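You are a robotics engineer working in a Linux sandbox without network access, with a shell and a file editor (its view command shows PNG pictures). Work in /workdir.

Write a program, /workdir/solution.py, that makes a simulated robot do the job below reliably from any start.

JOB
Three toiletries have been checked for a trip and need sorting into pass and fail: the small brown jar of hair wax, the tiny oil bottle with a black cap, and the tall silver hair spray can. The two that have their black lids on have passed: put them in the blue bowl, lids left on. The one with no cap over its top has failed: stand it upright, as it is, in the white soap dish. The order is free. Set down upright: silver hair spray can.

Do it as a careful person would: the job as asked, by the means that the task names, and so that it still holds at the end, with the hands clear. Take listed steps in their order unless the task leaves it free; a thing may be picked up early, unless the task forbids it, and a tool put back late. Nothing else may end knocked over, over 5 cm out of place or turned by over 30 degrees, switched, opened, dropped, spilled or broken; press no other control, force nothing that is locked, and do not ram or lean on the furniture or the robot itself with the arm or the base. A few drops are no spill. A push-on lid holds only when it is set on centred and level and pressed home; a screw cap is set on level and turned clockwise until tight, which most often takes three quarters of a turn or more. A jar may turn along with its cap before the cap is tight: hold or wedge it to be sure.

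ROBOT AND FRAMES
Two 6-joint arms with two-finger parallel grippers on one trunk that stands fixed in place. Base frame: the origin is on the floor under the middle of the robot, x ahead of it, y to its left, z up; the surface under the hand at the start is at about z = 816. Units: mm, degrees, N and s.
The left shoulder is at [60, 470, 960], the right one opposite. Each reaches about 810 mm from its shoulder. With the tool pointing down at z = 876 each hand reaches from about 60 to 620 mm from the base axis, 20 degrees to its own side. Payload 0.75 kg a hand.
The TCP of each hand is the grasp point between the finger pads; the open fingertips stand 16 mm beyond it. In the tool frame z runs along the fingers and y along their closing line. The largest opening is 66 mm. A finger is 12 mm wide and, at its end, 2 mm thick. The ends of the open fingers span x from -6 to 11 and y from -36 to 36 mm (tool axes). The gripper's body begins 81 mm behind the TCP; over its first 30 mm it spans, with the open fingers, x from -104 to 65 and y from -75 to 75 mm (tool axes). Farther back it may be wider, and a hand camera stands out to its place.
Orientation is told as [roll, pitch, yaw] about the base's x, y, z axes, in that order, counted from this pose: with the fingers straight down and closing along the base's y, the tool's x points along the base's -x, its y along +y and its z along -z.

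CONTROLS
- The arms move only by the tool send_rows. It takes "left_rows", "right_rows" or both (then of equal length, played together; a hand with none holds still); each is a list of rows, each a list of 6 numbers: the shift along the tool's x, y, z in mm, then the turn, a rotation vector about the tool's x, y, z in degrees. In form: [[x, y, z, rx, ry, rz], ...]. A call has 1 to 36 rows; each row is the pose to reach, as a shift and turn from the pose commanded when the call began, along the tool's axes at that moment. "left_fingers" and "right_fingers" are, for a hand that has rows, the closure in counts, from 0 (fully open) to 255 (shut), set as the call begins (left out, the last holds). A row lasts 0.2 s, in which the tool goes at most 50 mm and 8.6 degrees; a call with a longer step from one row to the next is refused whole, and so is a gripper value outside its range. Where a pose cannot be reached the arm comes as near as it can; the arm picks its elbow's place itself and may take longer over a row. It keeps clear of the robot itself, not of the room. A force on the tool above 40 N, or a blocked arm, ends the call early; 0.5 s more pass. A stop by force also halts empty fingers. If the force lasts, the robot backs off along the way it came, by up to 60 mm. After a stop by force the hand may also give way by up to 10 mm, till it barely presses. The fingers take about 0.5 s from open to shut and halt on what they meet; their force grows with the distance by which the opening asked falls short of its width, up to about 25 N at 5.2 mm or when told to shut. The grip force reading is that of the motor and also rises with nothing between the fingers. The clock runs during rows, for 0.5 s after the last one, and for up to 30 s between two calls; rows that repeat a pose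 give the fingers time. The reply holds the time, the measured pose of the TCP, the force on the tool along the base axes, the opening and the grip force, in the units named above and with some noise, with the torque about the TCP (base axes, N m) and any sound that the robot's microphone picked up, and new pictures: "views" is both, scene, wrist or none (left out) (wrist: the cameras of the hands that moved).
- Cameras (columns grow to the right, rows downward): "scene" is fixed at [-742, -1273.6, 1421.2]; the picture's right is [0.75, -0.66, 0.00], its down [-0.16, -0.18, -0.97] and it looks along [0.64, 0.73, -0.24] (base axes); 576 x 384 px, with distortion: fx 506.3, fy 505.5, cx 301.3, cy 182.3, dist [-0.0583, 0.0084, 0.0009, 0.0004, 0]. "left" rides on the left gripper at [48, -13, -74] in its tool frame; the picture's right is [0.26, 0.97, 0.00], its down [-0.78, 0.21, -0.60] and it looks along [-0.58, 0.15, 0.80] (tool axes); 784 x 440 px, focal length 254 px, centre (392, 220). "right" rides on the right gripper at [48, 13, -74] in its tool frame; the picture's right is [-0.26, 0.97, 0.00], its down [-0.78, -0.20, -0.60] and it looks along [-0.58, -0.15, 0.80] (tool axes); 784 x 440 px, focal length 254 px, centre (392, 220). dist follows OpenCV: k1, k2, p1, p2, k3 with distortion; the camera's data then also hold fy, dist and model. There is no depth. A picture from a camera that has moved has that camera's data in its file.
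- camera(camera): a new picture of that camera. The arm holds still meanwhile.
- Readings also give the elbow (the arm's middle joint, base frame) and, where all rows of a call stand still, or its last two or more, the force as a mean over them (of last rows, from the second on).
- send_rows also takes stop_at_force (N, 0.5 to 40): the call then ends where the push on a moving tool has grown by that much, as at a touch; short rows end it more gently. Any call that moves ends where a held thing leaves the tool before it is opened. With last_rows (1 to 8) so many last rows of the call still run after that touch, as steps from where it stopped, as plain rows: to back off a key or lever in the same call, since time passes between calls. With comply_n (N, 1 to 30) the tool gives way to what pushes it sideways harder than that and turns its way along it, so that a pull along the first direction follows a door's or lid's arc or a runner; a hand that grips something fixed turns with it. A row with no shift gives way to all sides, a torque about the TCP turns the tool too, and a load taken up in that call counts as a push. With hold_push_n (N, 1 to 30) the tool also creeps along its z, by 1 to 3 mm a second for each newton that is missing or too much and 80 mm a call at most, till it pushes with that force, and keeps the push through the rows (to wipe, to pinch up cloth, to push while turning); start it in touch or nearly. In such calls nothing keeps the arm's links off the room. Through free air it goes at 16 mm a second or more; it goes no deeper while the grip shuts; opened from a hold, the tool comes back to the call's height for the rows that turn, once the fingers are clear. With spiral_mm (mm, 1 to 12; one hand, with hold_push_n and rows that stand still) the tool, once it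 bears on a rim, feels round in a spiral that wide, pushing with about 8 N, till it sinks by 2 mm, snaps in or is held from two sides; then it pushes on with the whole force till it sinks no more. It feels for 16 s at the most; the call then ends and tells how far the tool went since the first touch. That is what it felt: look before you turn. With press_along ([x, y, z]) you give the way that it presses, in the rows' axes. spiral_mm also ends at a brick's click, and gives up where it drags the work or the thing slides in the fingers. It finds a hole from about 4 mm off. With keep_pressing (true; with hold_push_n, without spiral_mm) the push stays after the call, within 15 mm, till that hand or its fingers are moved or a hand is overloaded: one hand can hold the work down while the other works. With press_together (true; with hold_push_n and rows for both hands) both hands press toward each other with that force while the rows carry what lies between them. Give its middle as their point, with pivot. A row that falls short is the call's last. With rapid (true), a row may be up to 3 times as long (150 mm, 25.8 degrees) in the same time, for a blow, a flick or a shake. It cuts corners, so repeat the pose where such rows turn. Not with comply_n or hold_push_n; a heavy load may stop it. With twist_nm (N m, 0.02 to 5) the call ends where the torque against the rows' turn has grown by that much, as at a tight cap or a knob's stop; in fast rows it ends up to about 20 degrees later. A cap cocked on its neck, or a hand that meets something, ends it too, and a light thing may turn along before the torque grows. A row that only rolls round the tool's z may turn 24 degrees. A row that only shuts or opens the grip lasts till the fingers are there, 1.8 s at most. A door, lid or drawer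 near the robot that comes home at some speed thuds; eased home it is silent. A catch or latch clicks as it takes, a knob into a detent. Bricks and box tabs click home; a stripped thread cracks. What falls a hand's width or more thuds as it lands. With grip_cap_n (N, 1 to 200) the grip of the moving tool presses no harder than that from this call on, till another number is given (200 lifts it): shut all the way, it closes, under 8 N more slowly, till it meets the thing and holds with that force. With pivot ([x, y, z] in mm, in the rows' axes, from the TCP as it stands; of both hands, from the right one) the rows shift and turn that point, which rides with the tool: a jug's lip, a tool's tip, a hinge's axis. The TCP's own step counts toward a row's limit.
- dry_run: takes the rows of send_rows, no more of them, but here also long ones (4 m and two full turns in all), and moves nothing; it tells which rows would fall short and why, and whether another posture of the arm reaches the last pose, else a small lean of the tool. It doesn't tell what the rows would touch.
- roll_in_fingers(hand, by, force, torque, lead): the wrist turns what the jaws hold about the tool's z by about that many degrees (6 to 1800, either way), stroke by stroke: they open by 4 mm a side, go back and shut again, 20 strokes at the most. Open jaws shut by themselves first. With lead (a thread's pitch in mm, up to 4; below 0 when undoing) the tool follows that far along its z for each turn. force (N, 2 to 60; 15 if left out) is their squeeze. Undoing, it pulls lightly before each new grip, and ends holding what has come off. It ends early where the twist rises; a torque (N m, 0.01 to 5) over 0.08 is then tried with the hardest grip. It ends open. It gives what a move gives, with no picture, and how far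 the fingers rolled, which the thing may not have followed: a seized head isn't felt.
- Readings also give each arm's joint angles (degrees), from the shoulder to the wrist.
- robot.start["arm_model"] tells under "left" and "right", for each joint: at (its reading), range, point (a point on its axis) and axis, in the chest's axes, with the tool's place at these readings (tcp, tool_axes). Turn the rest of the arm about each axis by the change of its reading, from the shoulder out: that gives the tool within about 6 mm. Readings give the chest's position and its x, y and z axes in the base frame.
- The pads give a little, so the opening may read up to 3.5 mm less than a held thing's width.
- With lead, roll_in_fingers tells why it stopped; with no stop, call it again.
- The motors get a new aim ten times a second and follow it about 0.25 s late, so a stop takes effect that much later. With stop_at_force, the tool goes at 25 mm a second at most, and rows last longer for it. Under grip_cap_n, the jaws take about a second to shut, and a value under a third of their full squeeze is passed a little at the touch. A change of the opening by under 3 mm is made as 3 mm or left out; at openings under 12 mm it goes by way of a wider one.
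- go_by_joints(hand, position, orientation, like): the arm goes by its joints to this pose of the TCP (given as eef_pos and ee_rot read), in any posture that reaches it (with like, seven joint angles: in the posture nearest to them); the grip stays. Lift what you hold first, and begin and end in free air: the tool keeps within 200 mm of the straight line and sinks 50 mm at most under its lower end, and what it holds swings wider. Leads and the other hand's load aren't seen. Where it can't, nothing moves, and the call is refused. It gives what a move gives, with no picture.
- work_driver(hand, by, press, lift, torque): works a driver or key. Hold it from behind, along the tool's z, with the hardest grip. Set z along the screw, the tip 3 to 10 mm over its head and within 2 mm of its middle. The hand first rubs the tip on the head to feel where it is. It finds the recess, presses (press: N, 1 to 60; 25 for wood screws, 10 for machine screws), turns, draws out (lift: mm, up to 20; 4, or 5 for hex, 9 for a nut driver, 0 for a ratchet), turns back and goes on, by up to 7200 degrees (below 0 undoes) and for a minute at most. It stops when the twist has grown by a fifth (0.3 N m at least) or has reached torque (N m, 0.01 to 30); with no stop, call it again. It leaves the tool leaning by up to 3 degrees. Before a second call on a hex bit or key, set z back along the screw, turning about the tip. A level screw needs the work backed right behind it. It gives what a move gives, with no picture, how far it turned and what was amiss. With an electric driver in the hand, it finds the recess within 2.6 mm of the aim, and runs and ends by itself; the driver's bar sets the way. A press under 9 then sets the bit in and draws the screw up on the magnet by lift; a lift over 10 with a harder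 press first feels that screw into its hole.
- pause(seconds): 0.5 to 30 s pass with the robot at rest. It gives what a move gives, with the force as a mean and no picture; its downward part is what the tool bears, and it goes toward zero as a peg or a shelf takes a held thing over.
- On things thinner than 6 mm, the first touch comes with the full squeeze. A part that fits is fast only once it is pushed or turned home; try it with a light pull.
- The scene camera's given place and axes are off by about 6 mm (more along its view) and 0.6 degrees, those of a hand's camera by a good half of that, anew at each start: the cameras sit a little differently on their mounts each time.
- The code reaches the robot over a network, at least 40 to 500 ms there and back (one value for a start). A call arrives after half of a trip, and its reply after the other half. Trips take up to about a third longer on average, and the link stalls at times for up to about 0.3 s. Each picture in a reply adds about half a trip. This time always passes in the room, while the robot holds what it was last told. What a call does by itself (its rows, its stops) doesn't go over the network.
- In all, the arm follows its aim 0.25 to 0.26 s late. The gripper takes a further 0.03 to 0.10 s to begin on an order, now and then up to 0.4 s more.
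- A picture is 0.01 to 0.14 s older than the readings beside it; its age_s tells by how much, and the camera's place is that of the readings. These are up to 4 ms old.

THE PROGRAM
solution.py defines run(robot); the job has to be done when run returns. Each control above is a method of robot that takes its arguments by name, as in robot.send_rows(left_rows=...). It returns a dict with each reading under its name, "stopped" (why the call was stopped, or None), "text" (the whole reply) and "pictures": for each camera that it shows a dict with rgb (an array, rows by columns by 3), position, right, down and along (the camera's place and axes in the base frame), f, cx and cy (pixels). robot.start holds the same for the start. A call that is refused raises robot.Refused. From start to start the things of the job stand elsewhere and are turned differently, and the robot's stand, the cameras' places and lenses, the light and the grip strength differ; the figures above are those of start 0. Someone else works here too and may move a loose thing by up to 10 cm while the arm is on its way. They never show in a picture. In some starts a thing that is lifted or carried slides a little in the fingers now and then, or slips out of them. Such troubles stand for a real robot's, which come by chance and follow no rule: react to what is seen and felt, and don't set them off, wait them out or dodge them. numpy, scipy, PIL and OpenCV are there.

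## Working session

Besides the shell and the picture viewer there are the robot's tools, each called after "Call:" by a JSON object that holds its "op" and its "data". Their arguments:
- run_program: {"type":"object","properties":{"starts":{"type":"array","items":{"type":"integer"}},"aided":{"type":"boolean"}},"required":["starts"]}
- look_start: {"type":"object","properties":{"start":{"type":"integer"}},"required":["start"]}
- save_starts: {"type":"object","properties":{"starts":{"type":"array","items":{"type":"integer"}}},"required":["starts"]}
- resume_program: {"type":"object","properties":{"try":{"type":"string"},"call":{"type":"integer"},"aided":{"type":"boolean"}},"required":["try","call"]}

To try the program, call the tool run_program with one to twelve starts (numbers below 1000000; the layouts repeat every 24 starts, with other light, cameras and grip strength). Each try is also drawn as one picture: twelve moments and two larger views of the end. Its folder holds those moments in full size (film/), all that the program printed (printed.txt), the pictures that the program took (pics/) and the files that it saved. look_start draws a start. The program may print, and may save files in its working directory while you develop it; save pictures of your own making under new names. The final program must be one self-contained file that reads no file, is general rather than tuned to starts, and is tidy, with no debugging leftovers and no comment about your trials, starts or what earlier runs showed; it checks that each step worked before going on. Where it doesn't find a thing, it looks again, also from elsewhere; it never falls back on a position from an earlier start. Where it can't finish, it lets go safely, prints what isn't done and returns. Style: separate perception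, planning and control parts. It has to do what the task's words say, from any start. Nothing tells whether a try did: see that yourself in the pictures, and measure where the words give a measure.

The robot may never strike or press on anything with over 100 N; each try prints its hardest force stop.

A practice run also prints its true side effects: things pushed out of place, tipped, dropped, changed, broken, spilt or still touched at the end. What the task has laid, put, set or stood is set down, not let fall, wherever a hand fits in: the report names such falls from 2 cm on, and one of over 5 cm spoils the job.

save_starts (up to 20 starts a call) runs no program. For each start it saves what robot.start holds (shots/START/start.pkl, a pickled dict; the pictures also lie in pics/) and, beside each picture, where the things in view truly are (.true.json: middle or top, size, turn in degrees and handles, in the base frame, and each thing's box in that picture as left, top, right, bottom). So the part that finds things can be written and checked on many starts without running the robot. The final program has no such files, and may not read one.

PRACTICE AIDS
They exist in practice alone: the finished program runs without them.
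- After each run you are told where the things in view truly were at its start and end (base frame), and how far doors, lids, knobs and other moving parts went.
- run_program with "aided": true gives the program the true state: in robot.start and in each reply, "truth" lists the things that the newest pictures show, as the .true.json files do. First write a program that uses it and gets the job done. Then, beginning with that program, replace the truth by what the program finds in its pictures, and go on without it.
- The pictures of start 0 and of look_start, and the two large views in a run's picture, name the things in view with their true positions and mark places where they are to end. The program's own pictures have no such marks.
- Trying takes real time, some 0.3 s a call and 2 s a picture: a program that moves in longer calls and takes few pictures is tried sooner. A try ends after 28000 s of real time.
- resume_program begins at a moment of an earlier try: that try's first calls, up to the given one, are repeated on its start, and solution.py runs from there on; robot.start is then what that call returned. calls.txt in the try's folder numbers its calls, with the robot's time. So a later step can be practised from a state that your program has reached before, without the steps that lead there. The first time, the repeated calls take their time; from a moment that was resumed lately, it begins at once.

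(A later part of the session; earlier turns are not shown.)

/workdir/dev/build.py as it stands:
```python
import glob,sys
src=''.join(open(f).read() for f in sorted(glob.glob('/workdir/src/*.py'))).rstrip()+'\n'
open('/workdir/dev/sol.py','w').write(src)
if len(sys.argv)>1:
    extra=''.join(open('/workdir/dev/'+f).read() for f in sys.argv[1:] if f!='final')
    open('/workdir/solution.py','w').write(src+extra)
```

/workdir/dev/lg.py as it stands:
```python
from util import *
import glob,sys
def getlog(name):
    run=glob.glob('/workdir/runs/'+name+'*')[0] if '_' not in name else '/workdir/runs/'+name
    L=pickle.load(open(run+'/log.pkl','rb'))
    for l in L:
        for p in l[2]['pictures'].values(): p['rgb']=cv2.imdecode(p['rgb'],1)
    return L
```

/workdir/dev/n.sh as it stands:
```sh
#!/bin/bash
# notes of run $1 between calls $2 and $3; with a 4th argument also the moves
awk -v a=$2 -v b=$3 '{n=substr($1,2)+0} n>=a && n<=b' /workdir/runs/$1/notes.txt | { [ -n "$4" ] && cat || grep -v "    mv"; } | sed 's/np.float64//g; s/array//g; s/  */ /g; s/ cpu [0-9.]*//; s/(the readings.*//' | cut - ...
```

Call:
{"op": "run_program", "data": {"starts": [3012,3013,3014,3015,3016,3017,3018,3019,3020,3021,3022,3023]}}

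```text
start 3012: the program ran to its end; ended at 584 s after 236 calls; force stops 0; side effects: none; picture: runs/018_start3012/film.png
truly, at the start (base frame, mm): hair wax tin middle [294.0, 10.0, 850.0], turned -90.0 degrees; small plastic bowl middle [413.0, -173.0, 852.0], turned -76.0 degrees; oil dropper bottle middle [254.0, 90.0, 856.0], turned -90.0 degrees; hair spray can middle [416.0, 147.0, 910.0], turned 38.0 degrees; soap dish top [329.0, 264.0, 826.0], turned -28.0 degrees; spray button middle [416.0, 147.0, 1013.0], slid to -0.0 (shut 0.0, open 3.0); wax tin lid middle [294.0, 10.0, 880.0], turned -90.0 degrees; lid middle [254.0, 90.0, 890.0], turned -90.0 degrees; soap dish middle [329.0, 264.0, 828.0], turned -28.0 degrees; pumice stone middle [404.0, 20.0, 833.0], turned -90.0 degrees
truly, at the end (base frame, mm): hair wax tin middle [425.0, -163.0, 857.0], turned -112.0 degrees; small plastic bowl middle [413.0, -172.0, 852.0], turned -77.0 degrees; oil dropper bottle middle [390.0, -185.0, 864.0], turned -38.0 degrees; hair spray can middle [328.0, 263.0, 919.0], turned 43.0 degrees; soap dish top [329.0, 264.0, 826.0], turned -28.0 degrees; spray button middle [328.0, 263.0, 1022.0], slid to -0.0 (shut 0.0, open 3.0); soap dish middle [329.0, 264.0, 828.0], turned -28.0 degrees; lid middle [391.0, -187.0, 898.0], turned -38.0 degrees; wax tin lid middle [425.0, -163.0, 887.0], turned -112.0 degrees; toothbrush middle [530.0, -500.0, 824.0], turned -95.0 degrees; sponge middle [580.0, 520.0, 832.0]; toothbrush middle [600.0, -490.0, 824.0], turned -86.0 degrees
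truly, parts that move: spray button slides from 0 (shut) to 3 (open) mm: -0 at the start, -0 to -0 on the way, -0 at the end; drain stopper slides from 0 (shut) to 11 (open) mm: -0 at the start, -0 to -0 on the way, -0 at the end; right cupboard door turns from 0 (shut) to 95 (open) degrees: 0 at the start, 0 to 0 on the way, 0 at the end; left cupboard door turns from 0 (shut) to 95 (open) degrees: 0 at the start, 0 to 0 on the way, 0 at the end
Setback: the oil bottle has slid in the fingers.
Setback: the oil bottle slipped out of the fingers.
Done: the hair wax jar in the blue bowl.
Done: the oil bottle in the blue bowl.
Done: the hair spray can in the soap dish.

start 3013: the program ran to its end; ended at 248 s after 125 calls; force stops 0; side effects: none; picture: runs/018_start3013/film.png
truly, at the start (base frame, mm): hair wax tin middle [330.0, 24.0, 850.0], turned -90.0 degrees; small plastic bowl middle [333.0, -187.0, 852.0], turned -87.0 degrees; oil dropper bottle middle [290.0, 104.0, 856.0], turned -90.0 degrees; hair spray can middle [280.0, 181.0, 910.0], turned -143.0 degrees; soap dish top [347.0, 339.0, 826.0], turned -71.0 degrees; spray button middle [280.0, 181.0, 1013.0], slid to -0.0 (shut 0.0, open 3.0); wax tin lid middle [330.0, 24.0, 880.0], turned -90.0 degrees; lid middle [290.0, 104.0, 890.0], turned -90.0 degrees; pumice stone middle [440.0, 34.0, 833.0], turned -90.0 degrees; soap dish middle [347.0, 339.0, 828.0], turned -71.0 degrees
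truly, at the end (base frame, mm): hair wax tin middle [344.0, -176.0, 857.0], turned -104.0 degrees; small plastic bowl middle [334.0, -186.0, 852.0], turned -88.0 degrees; oil dropper bottle middle [314.0, -204.0, 864.0], turned -118.0 degrees; hair spray can middle [345.0, 339.0, 919.0], turned -115.0 degrees; soap dish top [347.0, 339.0, 826.0], turned -71.0 degrees; spray button middle [345.0, 339.0, 1022.0], slid to -0.0 (shut 0.0, open 3.0); soap dish middle [347.0, 339.0, 828.0], turned -71.0 degrees; lid middle [312.0, -202.0, 898.0], turned -118.0 degrees; wax tin lid middle [344.0, -176.0, 887.0], turned -104.0 degrees; toothbrush middle [530.0, -550.0, 824.0], turned -95.0 degrees; sponge middle [580.0, 470.0, 832.0]; nail brush middle [580.0, 580.0, 833.0], turned -5.0 degrees; toothbrush middle [600.0, -540.0, 824.0], turned -86.0 degrees
truly, parts that move: spray button slides from 0 (shut) to 3 (open) mm: -0 at the start, -0 to -0 on the way, -0 at the end; right cupboard door turns from 0 (shut) to 95 (open) degrees: 0 at the start, 0 to 0 on the way, 0 at the end; left cupboard door turns from 0 (shut) to 95 (open) degrees: 0 at the start, 0 to 0 on the way, 0 at the end
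Done: the hair wax jar in the blue bowl.
Done: the oil bottle in the blue bowl.
Done: the hair spray can in the soap dish.

start 3014: the program ran to its end; ended at 281 s after 125 calls; force stops 0; side effects: none; picture: runs/018_start3014/film.png
truly, at the start (base frame, mm): hair wax tin middle [330.0, 39.0, 850.0], turned -90.0 degrees; small plastic bowl middle [343.0, -127.0, 852.0], turned -149.0 degrees; oil dropper bottle middle [290.0, 119.0, 856.0], turned -90.0 degrees; hair spray can middle [419.0, 182.0, 910.0], turned 154.0 degrees; soap dish top [443.0, 298.0, 826.0], turned 8.0 degrees; spray button middle [419.0, 182.0, 1013.0], slid to -0.0 (shut 0.0, open 3.0); wax tin lid middle [330.0, 39.0, 880.0], turned -90.0 degrees; lid middle [290.0, 119.0, 890.0], turned -90.0 degrees; pumice stone middle [440.0, 49.0, 833.0], turned -90.0 degrees; soap dish middle [443.0, 298.0, 829.0], turned 8.0 degrees
truly, at the end (base frame, mm): hair wax tin middle [351.0, -116.0, 857.0], turned -104.0 degrees; small plastic bowl middle [342.0, -128.0, 852.0], turned -149.0 degrees; oil dropper bottle middle [329.0, -151.0, 864.0], turned -101.0 degrees; hair spray can middle [443.0, 298.0, 920.0], turned 165.0 degrees; spray button middle [442.0, 298.0, 1023.0], slid to -0.0 (shut 0.0, open 3.0); lid middle [328.0, -151.0, 898.0], turned -101.0 degrees; soap dish middle [442.0, 298.0, 828.0], turned 8.0 degrees; wax tin lid middle [351.0, -116.0, 887.0], turned -104.0 degrees; toothbrush middle [530.0, -550.0, 824.0], turned -95.0 degrees; sponge middle [580.0, 470.0, 832.0]; nail brush middle [580.0, 580.0, 833.0], turned -5.0 degrees; toothbrush middle [600.0, -540.0, 824.0], turned -86.0 degrees
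truly, parts that move: spray button slides from 0 (shut) to 3 (open) mm: -0 at the start, -0 to -0 on the way, -0 at the end; soap pump slides from 0 (shut) to 15 (open) mm: -0 at the start, -0 to -0 on the way, -0 at the end; right cupboard door turns from 0 (shut) to 95 (open) degrees: 0 at the start, 0 to 0 on the way, 0 at the end; left cupboard door turns from 0 (shut) to 95 (open) degrees: 0 at the start, 0 to 0 on the way, 0 at the end
Done: the hair wax jar in the blue bowl.
Done: the oil bottle in the blue bowl.
Done: the hair spray can in the soap dish.

start 3015: the program ran to its end; ended at 233 s after 123 calls; force stops 0; side effects: none; picture: runs/018_start3015/film.png
truly, at the start (base frame, mm): hair wax tin middle [361.0, -90.0, 850.0], turned -90.0 degrees; small plastic bowl middle [402.0, -259.0, 852.0], turned 153.0 degrees; oil dropper bottle middle [321.0, -10.0, 856.0], turned -90.0 degrees; hair spray can middle [417.0, 71.0, 910.0], turned 70.0 degrees; soap dish top [309.0, 293.0, 826.0], turned 1.0 degrees; spray button middle [417.0, 71.0, 1013.0], slid to -0.0 (shut 0.0, open 3.0); wax tin lid middle [361.0, -90.0, 880.0], turned -90.0 degrees; lid middle [321.0, -10.0, 890.0], turned -90.0 degrees; soap dish middle [309.0, 293.0, 828.0], turned 1.0 degrees; pumice stone middle [471.0, -80.0, 833.0], turned -90.0 degrees; sponge middle [580.0, 420.0, 832.0]
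truly, at the end (base frame, mm): hair wax tin middle [415.0, -251.0, 857.0], turned -109.0 degrees; small plastic bowl middle [403.0, -258.0, 852.0], turned 153.0 degrees; oil dropper bottle middle [378.0, -269.0, 864.0], turned -114.0 degrees; hair spray can middle [310.0, 291.0, 919.0], turned 82.0 degrees; soap dish top [309.0, 293.0, 826.0], turned 1.0 degrees; spray button middle [310.0, 291.0, 1022.0], slid to -0.0 (shut 0.0, open 3.0); lid middle [377.0, -267.0, 898.0], turned -114.0 degrees; wax tin lid middle [415.0, -251.0, 887.0], turned -109.0 degrees; soap dish middle [309.0, 293.0, 828.0], turned 1.0 degrees; sponge middle [580.0, 420.0, 832.0]; toothbrush middle [530.0, -600.0, 824.0], turned -95.0 degrees; nail brush middle [580.0, 530.0, 833.0], turned -5.0 degrees
truly, parts that move: spray button slides from 0 (shut) to 3 (open) mm: -0 at the start, -0 to -0 on the way, -0 at the end; soap pump slides from 0 (shut) to 15 (open) mm: -0 at the start, -0 to -0 on the way, -0 at the end; drain stopper slides from 0 (shut) to 11 (open) mm: -0 at the start, -0 to -0 on the way, -0 at the end; left cupboard door turns from 0 (shut) to 95 (open) degrees: 0 at the start, 0 to 0 on the way, 0 at the end; right cupboard door turns from 0 (shut) to 95 (open) degrees: 0 at the start, 0 to 0 on the way, 0 at the end
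Done: the hair wax jar in the blue bowl.
Done: the oil bottle in the blue bowl.
Done: the hair spray can in the soap dish.

start 3016: the program ran to its end; ended at 278 s after 122 calls; force stops 0; side effects: none; picture: runs/018_start3016/film.png
truly, at the start (base frame, mm): hair wax tin middle [281.0, -40.0, 850.0], turned -90.0 degrees; small plastic bowl middle [349.0, -217.0, 852.0], turned 70.0 degrees; oil dropper bottle middle [241.0, 40.0, 856.0], turned -90.0 degrees; hair spray can middle [412.0, 112.0, 910.0], turned 179.0 degrees; soap dish top [286.0, 284.0, 826.0], turned 17.0 degrees; spray button middle [412.0, 112.0, 1013.0], slid to -0.0 (shut 0.0, open 3.0); wax tin lid middle [281.0, -40.0, 880.0], turned -90.0 degrees; lid middle [241.0, 40.0, 890.0], turned -90.0 degrees; pumice stone middle [391.0, -30.0, 833.0], turned -90.0 degrees; soap dish middle [286.0, 284.0, 828.0], turned 17.0 degrees
truly, at the end (base frame, mm): hair wax tin middle [361.0, -206.0, 857.0], turned -34.0 degrees; small plastic bowl middle [350.0, -216.0, 852.0], turned 70.0 degrees; oil dropper bottle middle [330.0, -234.0, 863.0], turned -118.0 degrees; hair spray can middle [287.0, 284.0, 919.0], turned -175.0 degrees; soap dish top [286.0, 284.0, 826.0], turned 17.0 degrees; spray button middle [287.0, 284.0, 1022.0], slid to -0.0 (shut 0.0, open 3.0); lid middle [329.0, -233.0, 898.0], turned -118.0 degrees; wax tin lid middle [361.0, -206.0, 887.0], turned -34.0 degrees; soap dish middle [286.0, 284.0, 828.0], turned 17.0 degrees; toothbrush middle [530.0, -550.0, 824.0], turned -95.0 degrees; sponge middle [580.0, 470.0, 832.0]; nail brush middle [580.0, 580.0, 833.0], turned -5.0 degrees; toothbrush middle [600.0, -540.0, 824.0], turned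 -86.0 degrees
truly, parts that move: spray button slides from 0 (shut) to 3 (open) mm: -0 at the start, -0 to -0 on the way, -0 at the end; soap pump slides from 0 (shut) to 15 (open) mm: -0 at the start, -0 to -0 on the way, -0 at the end; right cupboard door turns from 0 (shut) to 95 (open) degrees: 0 at the start, 0 to 0 on the way, 0 at the end; left cupboard door turns from 0 (shut) to 95 (open) degrees: 0 at the start, 0 to 0 on the way, 0 at the end
Done: the hair wax jar in the blue bowl.
Done: the oil bottle in the blue bowl.
Done: the hair spray can in the soap dish.

start 3017: the program ran to its end; ended at 245 s after 130 calls; force stops 0; side effects: none; picture: runs/018_start3017/film.png
truly, at the start (base frame, mm): hair wax tin middle [330.0, 11.0, 850.0], turned -90.0 degrees; small plastic bowl middle [346.0, -216.0, 852.0], turned 164.0 degrees; oil dropper bottle middle [290.0, 91.0, 856.0], turned -90.0 degrees; hair spray can middle [289.0, 158.0, 910.0], turned -98.0 degrees; soap dish top [434.0, 203.0, 826.0], turned -33.0 degrees; spray button middle [289.0, 158.0, 1013.0], slid to -0.0 (shut 0.0, open 3.0); lid middle [290.0, 91.0, 890.0], turned -90.0 degrees; wax tin lid middle [330.0, 11.0, 880.0], turned -90.0 degrees; soap dish middle [434.0, 203.0, 828.0], turned -33.0 degrees; pumice stone middle [440.0, 21.0, 833.0], turned -90.0 degrees
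truly, at the end (base frame, mm): hair wax tin middle [357.0, -205.0, 857.0], turned -108.0 degrees; small plastic bowl middle [346.0, -215.0, 852.0], turned 164.0 degrees; oil dropper bottle middle [327.0, -234.0, 864.0], turned -119.0 degrees; hair spray can middle [435.0, 203.0, 919.0], turned -79.0 degrees; soap dish top [434.0, 203.0, 826.0], turned -32.0 degrees; spray button middle [435.0, 203.0, 1022.0], slid to -0.0 (shut 0.0, open 3.0); lid middle [328.0, -234.0, 898.0], turned -119.0 degrees; wax tin lid middle [357.0, -205.0, 887.0], turned -108.0 degrees; toothbrush middle [530.0, -550.0, 824.0], turned -95.0 degrees; soap dish middle [434.0, 203.0, 828.0], turned -32.0 degrees; sponge middle [580.0, 470.0, 832.0]; toothbrush middle [600.0, -540.0, 824.0], turned -86.0 degrees; nail brush middle [580.0, 580.0, 833.0], turned -5.0 degrees
truly, parts that move: spray button slides from 0 (shut) to 3 (open) mm: -0 at the start, -0 to -0 on the way, -0 at the end; soap pump slides from 0 (shut) to 15 (open) mm: -0 at the start, -0 to -0 on the way, -0 at the end; right cupboard door turns from 0 (shut) to 95 (open) degrees: 0 at the start, 0 to 0 on the way, 0 at the end; left cupboard door turns from 0 (shut) to 95 (open) degrees: 0 at the start, 0 to 0 on the way, 0 at the end
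Done: the hair wax jar in the blue bowl.
Done: the oil bottle in the blue bowl.
Done: the hair spray can in the soap dish.

start 3018: the program ran to its end; ended at 252 s after 128 calls; force stops 0; side effects: none; picture: runs/018_start3018/film.png
truly, at the start (base frame, mm): hair wax tin middle [330.0, 8.0, 850.0], turned -90.0 degrees; small plastic bowl middle [312.0, -203.0, 852.0], turned -21.0 degrees; oil dropper bottle middle [290.0, 88.0, 856.0], turned -90.0 degrees; hair spray can middle [418.0, 231.0, 910.0], turned -71.0 degrees; soap dish top [280.0, 348.0, 826.0], turned -1.0 degrees; spray button middle [418.0, 231.0, 1013.0], slid to -0.0 (shut 0.0, open 3.0); wax tin lid middle [330.0, 8.0, 880.0], turned -90.0 degrees; lid middle [290.0, 88.0, 890.0], turned -90.0 degrees; soap dish middle [280.0, 348.0, 828.0], turned -1.0 degrees; pumice stone middle [440.0, 18.0, 833.0], turned -90.0 degrees; sponge middle [580.0, 470.0, 832.0]; nail brush middle [580.0, 580.0, 833.0], turned -5.0 degrees; scrubbing brush middle [740.0, 523.0, 858.0], turned -85.0 degrees; soap pump middle [832.0, 274.0, 959.0], slid to -0.0 (shut 0.0, open 15.0)
truly, at the end (base frame, mm): hair wax tin middle [323.0, -192.0, 857.0], turned -122.0 degrees; small plastic bowl middle [313.0, -203.0, 852.0], turned -22.0 degrees; oil dropper bottle middle [294.0, -222.0, 864.0], turned -113.0 degrees; hair spray can middle [279.0, 349.0, 919.0], turned -67.0 degrees; soap dish top [280.0, 348.0, 826.0], turned -1.0 degrees; spray button middle [279.0, 349.0, 1022.0], slid to -0.0 (shut 0.0, open 3.0); lid middle [294.0, -222.0, 899.0], turned -113.0 degrees; soap dish middle [280.0, 348.0, 828.0], turned -1.0 degrees; wax tin lid middle [323.0, -192.0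, 887.0], turned -122.0 degrees; toothbrush middle [530.0, -550.0, 824.0], turned -95.0 degrees; sponge middle [580.0, 470.0, 832.0]; nail brush middle [580.0, 580.0, 833.0], turned -5.0 degrees; toothbrush middle [600.0, -540.0, 824.0], turned -86.0 degrees
truly, parts that move: spray button slides from 0 (shut) to 3 (open) mm: -0 at the start, -0 to -0 on the way, -0 at the end; soap pump slides from 0 (shut) to 15 (open) mm: -0 at the start, -0 to -0 on the way, -0 at the end; right cupboard door turns from 0 (shut) to 95 (open) degrees: 0 at the start, 0 to 0 on the way, 0 at the end; left cupboard door turns from 0 (shut) to 95 (open) degrees: 0 at the start, 0 to 0 on the way, 0 at the end
Done: the hair wax jar in the blue bowl.
Done: the oil bottle in the blue bowl.
Done: the hair spray can in the soap dish.

start 3019: the program ran to its end; ended at 266 s after 127 calls; force stops 0; side effects: none; picture: runs/018_start3019/film.png
truly, at the start (base frame, mm): hair wax tin middle [365.0, -40.0, 850.0], turned -90.0 degrees; small plastic bowl middle [362.0, -216.0, 852.0], turned -166.0 degrees; oil dropper bottle middle [325.0, 40.0, 856.0], turned -90.0 degrees; hair spray can middle [447.0, 239.0, 910.0], turned 133.0 degrees; soap dish top [292.0, 216.0, 826.0], turned 30.0 degrees; spray button middle [447.0, 239.0, 1013.0], slid to -0.0 (shut 0.0, open 3.0); wax tin lid middle [365.0, -40.0, 880.0], turned -90.0 degrees; lid middle [325.0, 40.0, 890.0], turned -90.0 degrees; soap dish middle [292.0, 216.0, 828.0], turned 30.0 degrees; pumice stone middle [475.0, -30.0, 833.0], turned -90.0 degrees
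truly, at the end (base frame, mm): hair wax tin middle [373.0, -206.0, 857.0], turned -104.0 degrees; small plastic bowl middle [362.0, -216.0, 852.0], turned -167.0 degrees; oil dropper bottle middle [341.0, -233.0, 864.0], turned -112.0 degrees; hair spray can middle [293.0, 216.0, 919.0], turned 120.0 degrees; soap dish top [292.0, 216.0, 826.0], turned 30.0 degrees; spray button middle [293.0, 216.0, 1022.0], slid to -0.0 (shut 0.0, open 3.0); lid middle [342.0, -235.0, 898.0], turned -112.0 degrees; wax tin lid middle [373.0, -206.0, 887.0], turned -104.0 degrees; soap dish middle [292.0, 216.0, 828.0], turned 30.0 degrees; toothbrush middle [530.0, -550.0, 824.0], turned -95.0 degrees; sponge middle [580.0, 470.0, 832.0]; nail brush middle [580.0, 580.0, 833.0], turned -5.0 degrees
truly, parts that move: spray button slides from 0 (shut) to 3 (open) mm: -0 at the start, -0 to -0 on the way, -0 at the end; drain stopper slides from 0 (shut) to 11 (open) mm: -0 at the start, -0 to -0 on the way, -0 at the end; right cupboard door turns from 0 (shut) to 95 (open) degrees: 0 at the start, 0 to 0 on the way, 0 at the end; soap pump slides from 0 (shut) to 15 (open) mm: -0 at the start, -0 to -0 on the way, -0 at the end
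Done: the hair wax jar in the blue bowl.
Done: the oil bottle in the blue bowl.
Done: the hair spray can in the soap dish.

start 3020: the program ran to its end; ended at 258 s after 127 calls; force stops 0; side effects: none; picture: runs/018_start3020/film.png
truly, at the start (base frame, mm): hair wax tin middle [283.0, -90.0, 850.0], turned -90.0 degrees; small plastic bowl middle [363.0, -253.0, 852.0], turned -27.0 degrees; oil dropper bottle middle [243.0, -10.0, 856.0], turned -90.0 degrees; hair spray can middle [409.0, 66.0, 910.0], turned -150.0 degrees; soap dish top [308.0, 247.0, 826.0], turned 50.0 degrees; spray button middle [409.0, 66.0, 1013.0], slid to -0.0 (shut 0.0, open 3.0); lid middle [243.0, -10.0, 890.0], turned -90.0 degrees; wax tin lid middle [283.0, -90.0, 880.0], turned -90.0 degrees; soap dish middle [308.0, 247.0, 828.0], turned 50.0 degrees; pumice stone middle [393.0, -80.0, 833.0], turned -90.0 degrees
truly, at the end (base frame, mm): hair wax tin middle [376.0, -244.0, 857.0], turned -112.0 degrees; small plastic bowl middle [364.0, -252.0, 852.0], turned -28.0 degrees; oil dropper bottle middle [336.0, -256.0, 865.0], turned -149.0 degrees; hair spray can middle [308.0, 246.0, 919.0], turned -143.0 degrees; soap dish top [308.0, 247.0, 826.0], turned 50.0 degrees; spray button middle [308.0, 246.0, 1022.0], slid to -0.0 (shut 0.0, open 3.0); lid middle [337.0, -257.0, 900.0], turned -149.0 degrees; wax tin lid middle [376.0, -244.0, 887.0], turned -112.0 degrees; soap dish middle [308.0, 247.0, 828.0], turned 50.0 degrees; sponge middle [580.0, 420.0, 832.0]; nail brush middle [580.0, 530.0, 833.0], turned -5.0 degrees; toothbrush middle [530.0, -600.0, 824.0], turned -95.0 degrees
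truly, parts that move: spray button slides from 0 (shut) to 3 (open) mm: -0 at the start, -0 to -0 on the way, -0 at the end; soap pump slides from 0 (shut) to 15 (open) mm: -0 at the start, -0 to -0 on the way, -0 at the end; right cupboard door turns from 0 (shut) to 95 (open) degrees: 0 at the start, 0 to 0 on the way, 0 at the end; left cupboard door turns from 0 (shut) to 95 (open) degrees: 0 at the start, 0 to 0 on the way, 0 at the end
Done: the hair wax jar in the blue bowl.
Done: the oil bottle in the blue bowl.
Done: the hair spray can in the soap dish.

start 3021: the program ran to its end; ended at 233 s after 126 calls; force stops 0; side effects: none; picture: runs/018_start3021/film.png
truly, at the start (base frame, mm): hair wax tin middle [410.0, -90.0, 850.0], turned -90.0 degrees; small plastic bowl middle [390.0, -261.0, 852.0], turned 82.0 degrees; oil dropper bottle middle [370.0, -10.0, 856.0], turned -90.0 degrees; hair spray can middle [505.0, 171.0, 910.0], turned 31.0 degrees; soap dish top [445.0, 309.0, 826.0], turned -106.0 degrees; spray button middle [505.0, 171.0, 1013.0], slid to -0.0 (shut 0.0, open 3.0); lid middle [370.0, -10.0, 890.0], turned -90.0 degrees; wax tin lid middle [410.0, -90.0, 880.0], turned -90.0 degrees; soap dish middle [445.0, 309.0, 828.0], turned -106.0 degrees; pumice stone middle [520.0, -80.0, 833.0], turned -90.0 degrees
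truly, at the end (base frame, mm): hair wax tin middle [404.0, -253.0, 857.0], turned -43.0 degrees; small plastic bowl middle [391.0, -260.0, 852.0], turned 82.0 degrees; oil dropper bottle middle [368.0, -274.0, 864.0], turned -107.0 degrees; hair spray can middle [445.0, 310.0, 919.0], turned 42.0 degrees; soap dish top [445.0, 309.0, 826.0], turned -106.0 degrees; spray button middle [445.0, 310.0, 1022.0], slid to -0.0 (shut 0.0, open 3.0); lid middle [368.0, -273.0, 898.0], turned -107.0 degrees; wax tin lid middle [404.0, -253.0, 887.0], turned -43.0 degrees; soap dish middle [445.0, 309.0, 828.0], turned -106.0 degrees; sponge middle [630.0, 420.0, 832.0]
truly, parts that move: spray button slides from 0 (shut) to 3 (open) mm: -0 at the start, -0 to -0 on the way, -0 at the end; soap pump slides from 0 (shut) to 15 (open) mm: -0 at the start, -0 to -0 on the way, -0 at the end; drain stopper slides from 0 (shut) to 11 (open) mm: -0 at the start, -0 to -0 on the way, -0 at the end; right cupboard door turns from 0 (shut) to 95 (open) degrees: 0 at the start, 0 to 0 on the way, 0 at the end; left cupboard door turns from 0 (shut) to 95 (open) degrees: 0 at the start, 0 to 0 on the way, 0 at the end
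Done: the hair wax jar in the blue bowl.
Done: the oil bottle in the blue bowl.
Done: the hair spray can in the soap dish.

start 3022: the program ran to its end; ended at 278 s after 122 calls; force stops 0; side effects: none; picture: runs/018_start3022/film.png
truly, at the start (base frame, mm): hair wax tin middle [294.0, -40.0, 850.0], turned -90.0 degrees; small plastic bowl middle [339.0, -214.0, 852.0], turned -146.0 degrees; oil dropper bottle middle [254.0, 40.0, 856.0], turned -90.0 degrees; hair spray can middle [385.0, 58.0, 910.0], turned -18.0 degrees; soap dish top [413.0, 332.0, 826.0], turned 42.0 degrees; spray button middle [385.0, 58.0, 1013.0], slid to -0.0 (shut 0.0, open 3.0); wax tin lid middle [294.0, -40.0, 880.0], turned -90.0 degrees; lid middle [254.0, 40.0, 890.0], turned -90.0 degrees; pumice stone middle [404.0, -30.0, 833.0], turned -90.0 degrees; soap dish middle [413.0, 332.0, 828.0], turned 42.0 degrees
truly, at the end (base frame, mm): hair wax tin middle [349.0, -203.0, 857.0], turned -108.0 degrees; small plastic bowl middle [339.0, -214.0, 852.0], turned -146.0 degrees; oil dropper bottle middle [319.0, -231.0, 864.0], turned -120.0 degrees; hair spray can middle [413.0, 333.0, 919.0], turned 11.0 degrees; soap dish top [413.0, 332.0, 826.0], turned 42.0 degrees; spray button middle [413.0, 333.0, 1022.0], slid to -0.0 (shut 0.0, open 3.0); lid middle [320.0, -232.0, 898.0], turned -120.0 degrees; wax tin lid middle [349.0, -203.0, 887.0], turned -108.0 degrees; soap dish middle [413.0, 332.0, 828.0], turned 42.0 degrees; toothbrush middle [530.0, -550.0, 824.0], turned -95.0 degrees; sponge middle [580.0, 470.0, 832.0]; nail brush middle [580.0, 580.0, 833.0], turned -5.0 degrees; toothbrush middle [600.0, -540.0, 824.0],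 turned -86.0 degrees
truly, parts that move: spray button slides from 0 (shut) to 3 (open) mm: -0 at the start, -0 to -0 on the way, -0 at the end; soap pump slides from 0 (shut) to 15 (open) mm: -0 at the start, -0 to -0 on the way, -0 at the end; right cupboard door turns from 0 (shut) to 95 (open) degrees: 0 at the start, 0 to 0 on the way, 0 at the end; left cupboard door turns from 0 (shut) to 95 (open) degrees: 0 at the start, 0 to 0 on the way, 0 at the end
Done: the hair wax jar in the blue bowl.
Done: the oil bottle in the blue bowl.
Done: the hair spray can in the soap dish.

start 3023: the program ran to its end; ended at 249 s after 124 calls; force stops 0; side effects: none; picture: runs/018_start3023/film.png
truly, at the start (base frame, mm): hair wax tin middle [346.0, -40.0, 850.0], turned -90.0 degrees; small plastic bowl middle [385.0, -208.0, 852.0], turned 5.0 degrees; oil dropper bottle middle [306.0, 40.0, 856.0], turned -90.0 degrees; hair spray can middle [391.0, 73.0, 910.0], turned -30.0 degrees; soap dish top [390.0, 190.0, 826.0], turned -76.0 degrees; spray button middle [391.0, 73.0, 1013.0], slid to -0.0 (shut 0.0, open 3.0); lid middle [306.0, 40.0, 890.0], turned -90.0 degrees; wax tin lid middle [346.0, -40.0, 880.0], turned -90.0 degrees; soap dish middle [390.0, 190.0, 828.0], turned -76.0 degrees; pumice stone middle [456.0, -30.0, 833.0], turned -90.0 degrees
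truly, at the end (base frame, mm): hair wax tin middle [395.0, -199.0, 857.0], turned -120.0 degrees; small plastic bowl middle [384.0, -209.0, 852.0], turned 6.0 degrees; oil dropper bottle middle [362.0, -225.0, 865.0], turned -115.0 degrees; hair spray can middle [389.0, 191.0, 919.0], turned -19.0 degrees; soap dish top [390.0, 190.0, 826.0], turned -76.0 degrees; spray button middle [389.0, 191.0, 1022.0], slid to -0.0 (shut 0.0, open 3.0); lid middle [362.0, -225.0, 899.0], turned -115.0 degrees; wax tin lid middle [395.0, -199.0, 887.0], turned -120.0 degrees; soap dish middle [390.0, 190.0, 828.0], turned -76.0 degrees; toothbrush middle [580.0, -550.0, 824.0], turned -95.0 degrees
truly, parts that move: spray button slides from 0 (shut) to 3 (open) mm: -0 at the start, -0 to -0 on the way, -0 at the end; right cupboard door turns from 0 (shut) to 95 (open) degrees: 0 at the start, 0 to 0 on the way, 0 at the end; left cupboard door turns from 0 (shut) to 95 (open) degrees: 0 at the start, 0 to 0 on the way, 0 at the end
Done: the hair wax jar in the blue bowl.
Done: the oil bottle in the blue bowl.
Done: the hair spray can in the soap dish.
```

```bash
cd /workdir/dev; cp -r ../src src_v6; ./n.sh 018_start3012 75 240 | grep -v "berth" | head -70
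```

```text
[77 166s] look [] held [4.1 0.4 0.3] tilt 0.7
[77 166s] RELEASE right
[79 172s] INSPECT jar
[81 177s] look ['jar', 'bowl'] jar [ 425 -159 816] t4 0.90; bowl [ 408 -172 815] t0 1.00
[81 177s] PICK right bot h71 L18 z37
[84 194s] look ['bot'] bot [251 95 809] t0 0.88
[86 198s] look ['bot'] bot [249 95 814] t0 0.88
[88 201s] look ['bot'] bot [248 94 814] t0 0.88
[93 210s] look [] held [ 5. -0.1 2.9] tilt 0.8
[93 210s] SETBACK the oil bottle has slid in the fingers
[93 210s] RECOVER
[93 210s] SET_ASIDE right
[94 212s] look [] held [ 5.1 -0.1 2.9] tilt 1.0
[94 212s] PUT right (None, ([247.8, 90.1, 858.1]), np.False_)
[96 218s] look [] held [ 5.8 -0.1 5.4] tilt 0.6
[97 220s] look [] held [ 5.9 -0.1 5.4] tilt 0.8
[102 226s] look [] held [ 5.8 -0. 5.4] tilt 0.3
[102 226s] RELEASE right
[106 238s] INSPECT jar
[108 242s] look ['jar', 'bowl'] jar [ 423 -158 819] t5 0.91; bowl [ 406 -171 815] t0 1.00
[108 242s] PICK right bot h65 L12 z37
[111 258s] look ['bot'] bot [298 61 812] t0 0.87
[113 262s] look ['bot'] bot [299 62 814] t0 0.87
[115 265s] look ['bot'] bot [300 62 814] t0 0.87
[120 274s] look [] held [ 5.5 0. -0.3] tilt 0.8
[120 274s] APPROACH right ('bowl', None, False)
[121 279s] STOP stopped in row 9 (right hand): the held thing left the tool; the commanded pose is now the measured one
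[121 279s] SETBACK the oil bottle slipped out of the fingers
[121 279s] RECOVER
[123 284s] FIND bot
[126 295s] look ['bot'] bot [337 64 832] t90 0.69
[126 295s] INSPECT jar
[129 312s] look ['jar', 'bowl'] jar [ 426 -159 819] t6 0.92; bowl [ 408 -171 815] t0 1.00
[129 312s] PICK left bot h62 L-6 z29
[133 335s] look ['bot'] bot [336 64 834] t91 0.79
[135 339s] look ['bot'] bot [335 64 836] t91 0.80
[137 343s] look ['bot'] bot [335 64 837] t91 0.80
[142 352s] look [] held [10.7 0.3 2.4] tilt 91.2
[142 352s] PUT left (None, ([350. , 33.7, 816. ]), True)
[144 359s] look [] held [10.7 0.4 2.8] tilt 91.0
[146 362s] look [] held [10.7 0.5 2.9] tilt 89.9
[155 374s] look [] held [10.7 0.4 2.8] tilt 90.7
[155 374s] RELEASE left
[158 382s] INSPECT bot
[160 389s] look ['bot'] bot [342 33 832] t91 0.84
[160 389s] PICK left bot h179 L-36 z29
[164 415s] look ['bot'] bot [341 39 836] t91 0.84
[166 420s] look ['bot'] bot [342 37 827] t90 0.84
[168 423s] look ['bot'] bot [341 37 835] t91 0.84
[172 431s] look [] held [-8.8 -0.7 -0.5] tilt 91.0
[172 431s] PUT left (None, ([301.4, 34.2, 831.6]), False)
[175 446s] look [] held [-8.5 -1.2 -1.2] tilt 1.5
[177 449s] look [] bowl? [ 408 -170 818] t0 0.47; held [-8.4 -1.2 -1.3] tilt 0.7
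[185 460s] look [] bowl? [ 408 -170 818] t0 0.37; held [-8.6 -1.1 -1.4] tilt 0.4
[185 460s] RELEASE left
[188 470s] INSPECT bot
[190 478s] look ['bot'] bot [307 30 812] t0 0.72
[190 478s] PICK right bot h64 L12 z37
[194 499s] look ['bot'] bot [304 37 810] t0 0.76
[196 503s] look ['bot'] bot [303 36 814] t0 0.76
[198 506s] look ['bot'] bot [303 37 814] t0 0.76
[202 514s] look [] held [ 4.1 -0. 0.4] tilt 0.3
[202 514s] APPROACH right ('bowl', None, False)
[204 521s] look ['bowl'] bowl [ 406 -167 816] t0 0.84; held [ 4.2 -0.1 0.5] tilt 0.4
[204 521s] PUT right ('bowl', None, False)
[206 526s] look ['bowl'] bowl [ 408 -170 814] t0 1.00; held [ 4.4 -0.4 0.5] tilt 0.4
[215 540s] look [] held [ 4.7 -0.4 0.3] tilt 1.2
[223 550s] look [] held [ 4.9 -0.2 0.4] tilt 0.3
[223 550s] RELEASE right
[226 559s] INSPECT bot
```

View /workdir/runs/018_start3012/film.png

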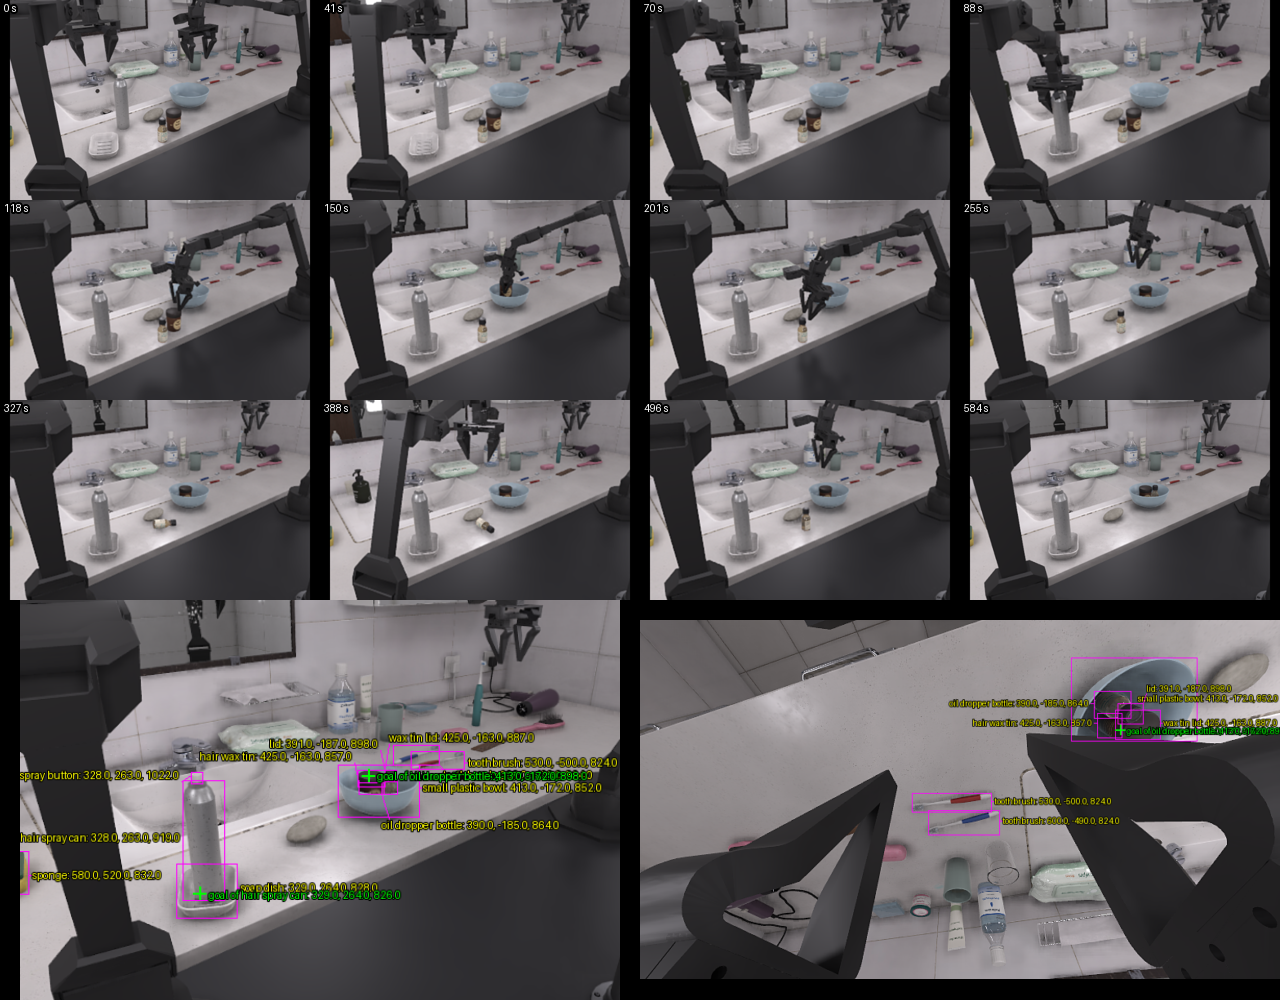

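```bash
cd /workdir/dev; ./n.sh 018_start3012 88 122 x | grep -v "berth" | head -50; python3 - <<'E'
import sys; sys.path.insert(0,'/workdir/dev')
from replay import *
L=getlog('018_start3012')
for i in range(88,122): print(i,L[i][0],L[i][2]['right_gripper_width'],L[i][2]['right_grip_force'],end=' | ')
E
```

```text
[88 201s] look ['bot'] bot [248 94 814] t0 0.88
[89 203s] mv r settle [243 78 911] miss [-0.3 -0.7 0.4] dz -0.3 w 51.1 Fz 2.7
[90 206s] mv r pick [249 96 852] miss [-2.2 0.2 -2.7] dz 3.3 w 51.1 Fz 1.7
[92 210s] mv r pick [250 96 863] miss [-5.4 -0.1 -5.1] dz 6.5 w 31.3 Fz -9.9
[93 210s] look [] held [ 5. -0.1 2.9] tilt 0.8
[93 210s] SETBACK the oil bottle has slid in the fingers
[93 210s] RECOVER
[93 210s] SET_ASIDE right
[94 212s] look [] held [ 5.1 -0.1 2.9] tilt 1.0
[94 212s] PUT right (None, ([247.8, 90.1, 858.1]), np.False_)
[95 217s] mv r go [302 64 878] miss [0.3 0.3 0.5] dz -0.6 w 29.9 Fz 5.4
[96 218s] look [] held [ 5.8 -0.1 5.4] tilt 0.6
[97 220s] look [] held [ 5.9 -0.1 5.4] tilt 0.8
[98 222s] mv r lower [302 64 873] miss [1.1 1.5 1.9] dz -2.2 w 29.9 Fz -2.5
[99 223s] mv r lower [302 64 871] miss [-1.2 -0.3 -1.1] dz 1.3 w 29.9 Fz 5.4
[100 224s] mv r lower [302 64 868] miss [-2.2 -0.4 -1.4] dz 1.9 w 29.9 Fz -1.0
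[101 225s] mv r lower [302 64 864] miss [ 1.1 -1. 0.9] dz -1.2 w 29.9 Fz 4.7
[102 226s] look [] held [ 5.8 -0. 5.4] tilt 0.3
[102 226s] RELEASE right
[104 233s] mv r release [290 40 960] miss [ 1.5 -0.2 0.3] dz -0.7 w 45.0 Fz -9.3
[106 238s] mv r withdraw [ 276 7 1100] miss [-0.8 -1.2 -4.7] dz 4.8 w 65.9 Fz -10.0
[106 238s] INSPECT jar
[107 241s] mv r go [ 399 -197 1102] miss [0.3 1. 2.7] dz -2.7 w 65.9 Fz -9.0
[108 242s] look ['jar', 'bowl'] jar [ 423 -158 819] t5 0.91; bowl [ 406 -171 815] t0 1.00
[108 242s] PICK right bot h65 L12 z37
[109 255s] mv r go [ 281 15 1067] miss [ 0.1 -2.6 2.1] dz -2.0 w 65.9 Fz 9.4
[111 258s] look ['bot'] bot [298 61 812] t0 0.87
[112 261s] mv r pick [290 42 961] miss [-0.6 1.3 -0.3] dz 0.4 w 51.1 Fz 6.1
[113 262s] look ['bot'] bot [299 62 814] t0 0.87
[114 264s] mv r pick [295 51 918] miss [0.3 0.3 0.8] dz -0.8 w 51.1 Fz 6.3
[115 265s] look ['bot'] bot [300 62 814] t0 0.87
[116 267s] mv r settle [295 52 913] miss [-1.7 0.3 -0.3] dz 0.7 w 51.1 Fz 2.7
[117 270s] mv r pick [301 64 851] miss [ 2.1 -0.7 0.8] dz -1.2 w 51.1 Fz 1.4
[119 273s] mv r pick [301 67 867] miss [-0.9 0.9 -2.4] dz 2.6 w 29.9 Fz -9.6
[120 274s] look [] held [ 5.5 0. -0.3] tilt 0.8
[120 274s] APPROACH right ('bowl', None, False)
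[121 279s] STOP stopped in row 9 (right hand): the held thing left the tool; the commanded pose is now the measured one
[121 279s] mv r go [323 -82 938] miss [ 46.3 -56.3 -64.8] dz 53.1 w 0.0 Fz 1.7
[121 279s] SETBACK the oil bottle slipped out of the fingers
[121 279s] RECOVER
88 shoot<look 51.1 0.1 | 89 move<_move 51.1 0.1 | 90 move<_move 51.1 0.0 | 91 grip<pick 30.2 33.1 | 92 move<_move 31.3 0.1 | 93 shoot<look 29.9 31.8 | 94 shoot<look 29.9 32.5 | 95 move<_move 29.9 32.3 | 96 shoot<look 29.9 32.4 | 97 shoot<look 29.9 32.0 | 98 move<_move 29.9 32.7 | 99 move<_move 29.9 32.7 | 100 move<_move 29.9 32.3 | 101 move<_move 29.9 32.2 | 102 shoot<look 29.9 32.8 | 103 grip<release 45.0 0.0 | 104 move<_move 45.0 0.1 | 105 grip<release 65.9 0.0 | 106 move<_move 65.9 0.1 | 107 move<_move 65.9 0.0 | 108 shoot<look 65.9 0.2 | 109 move<_move 65.9 0.1 | 110 grip<pick 51.1 0.1 | 111 shoot<look 51.1 0.1 | 112 move<_move 51.1 0.1 | 113 shoot<look 51.1 0.0 | 114 move<_move 51.1 0.0 | 115 shoot<look 51.1 0.0 | 116 move<_move 51.1 0.2 | 117 move<_move 51.1 0.1 | 118 grip<pick 29.9 32.9 | 119 move<_move 29.9 32.9 | 120 shoot<look 29.9 33.0 | 121 move<_move 0.0 23.9 | 
```

```bash
cd /workdir; python3 dev/build.py final; wc -l solution.py; python3 -m pyflakes solution.py 2>&1 | head; grep -n "open(\|pickle\|truth\|print(\|import " solution.py; grep -n "#" solution.py | head -20; python3 -c "
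import ast,sys
t=ast.parse(open('solution.py').read())
names=[n.name for n in ast.walk(t) if isinstance(n,(ast.FunctionDef,ast.ClassDef))]
src=open('solution.py').read()
import re
print([n for n in names if len(re.findall(r'\b'+n+r'\b',src))<2])"
```

```text
1818 solution.py
python3.13: No module named pyflakes
6:import copy
7:import itertools
8:from dataclasses import dataclass
10:import cv2
11:import numpy as np
12:from scipy import ndimage, spatial
13:from scipy.spatial.transform import Rotation
757:    """How an arm's readings differ from the truth, as learnt from its pictures."""
1739:            print(f"Setback: {setback}.")
1818:        print(f"{'Done' if shape in job.done else 'NOT DONE'}: the {shape.name} in the {goal.name}.")
20:# ---------------------------------------------------------------- geometry
105:# ---------------------------------------------------------------- kinematics
163:# ---------------------------------------------------------------- shapes
376:# ---------------------------------------------------------------- perception
1055:# ---------------------------------------------------------------- planning
1376:# ---------------------------------------------------------------- control
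1522:# ---------------------------------------------------------------- the job
[]
```

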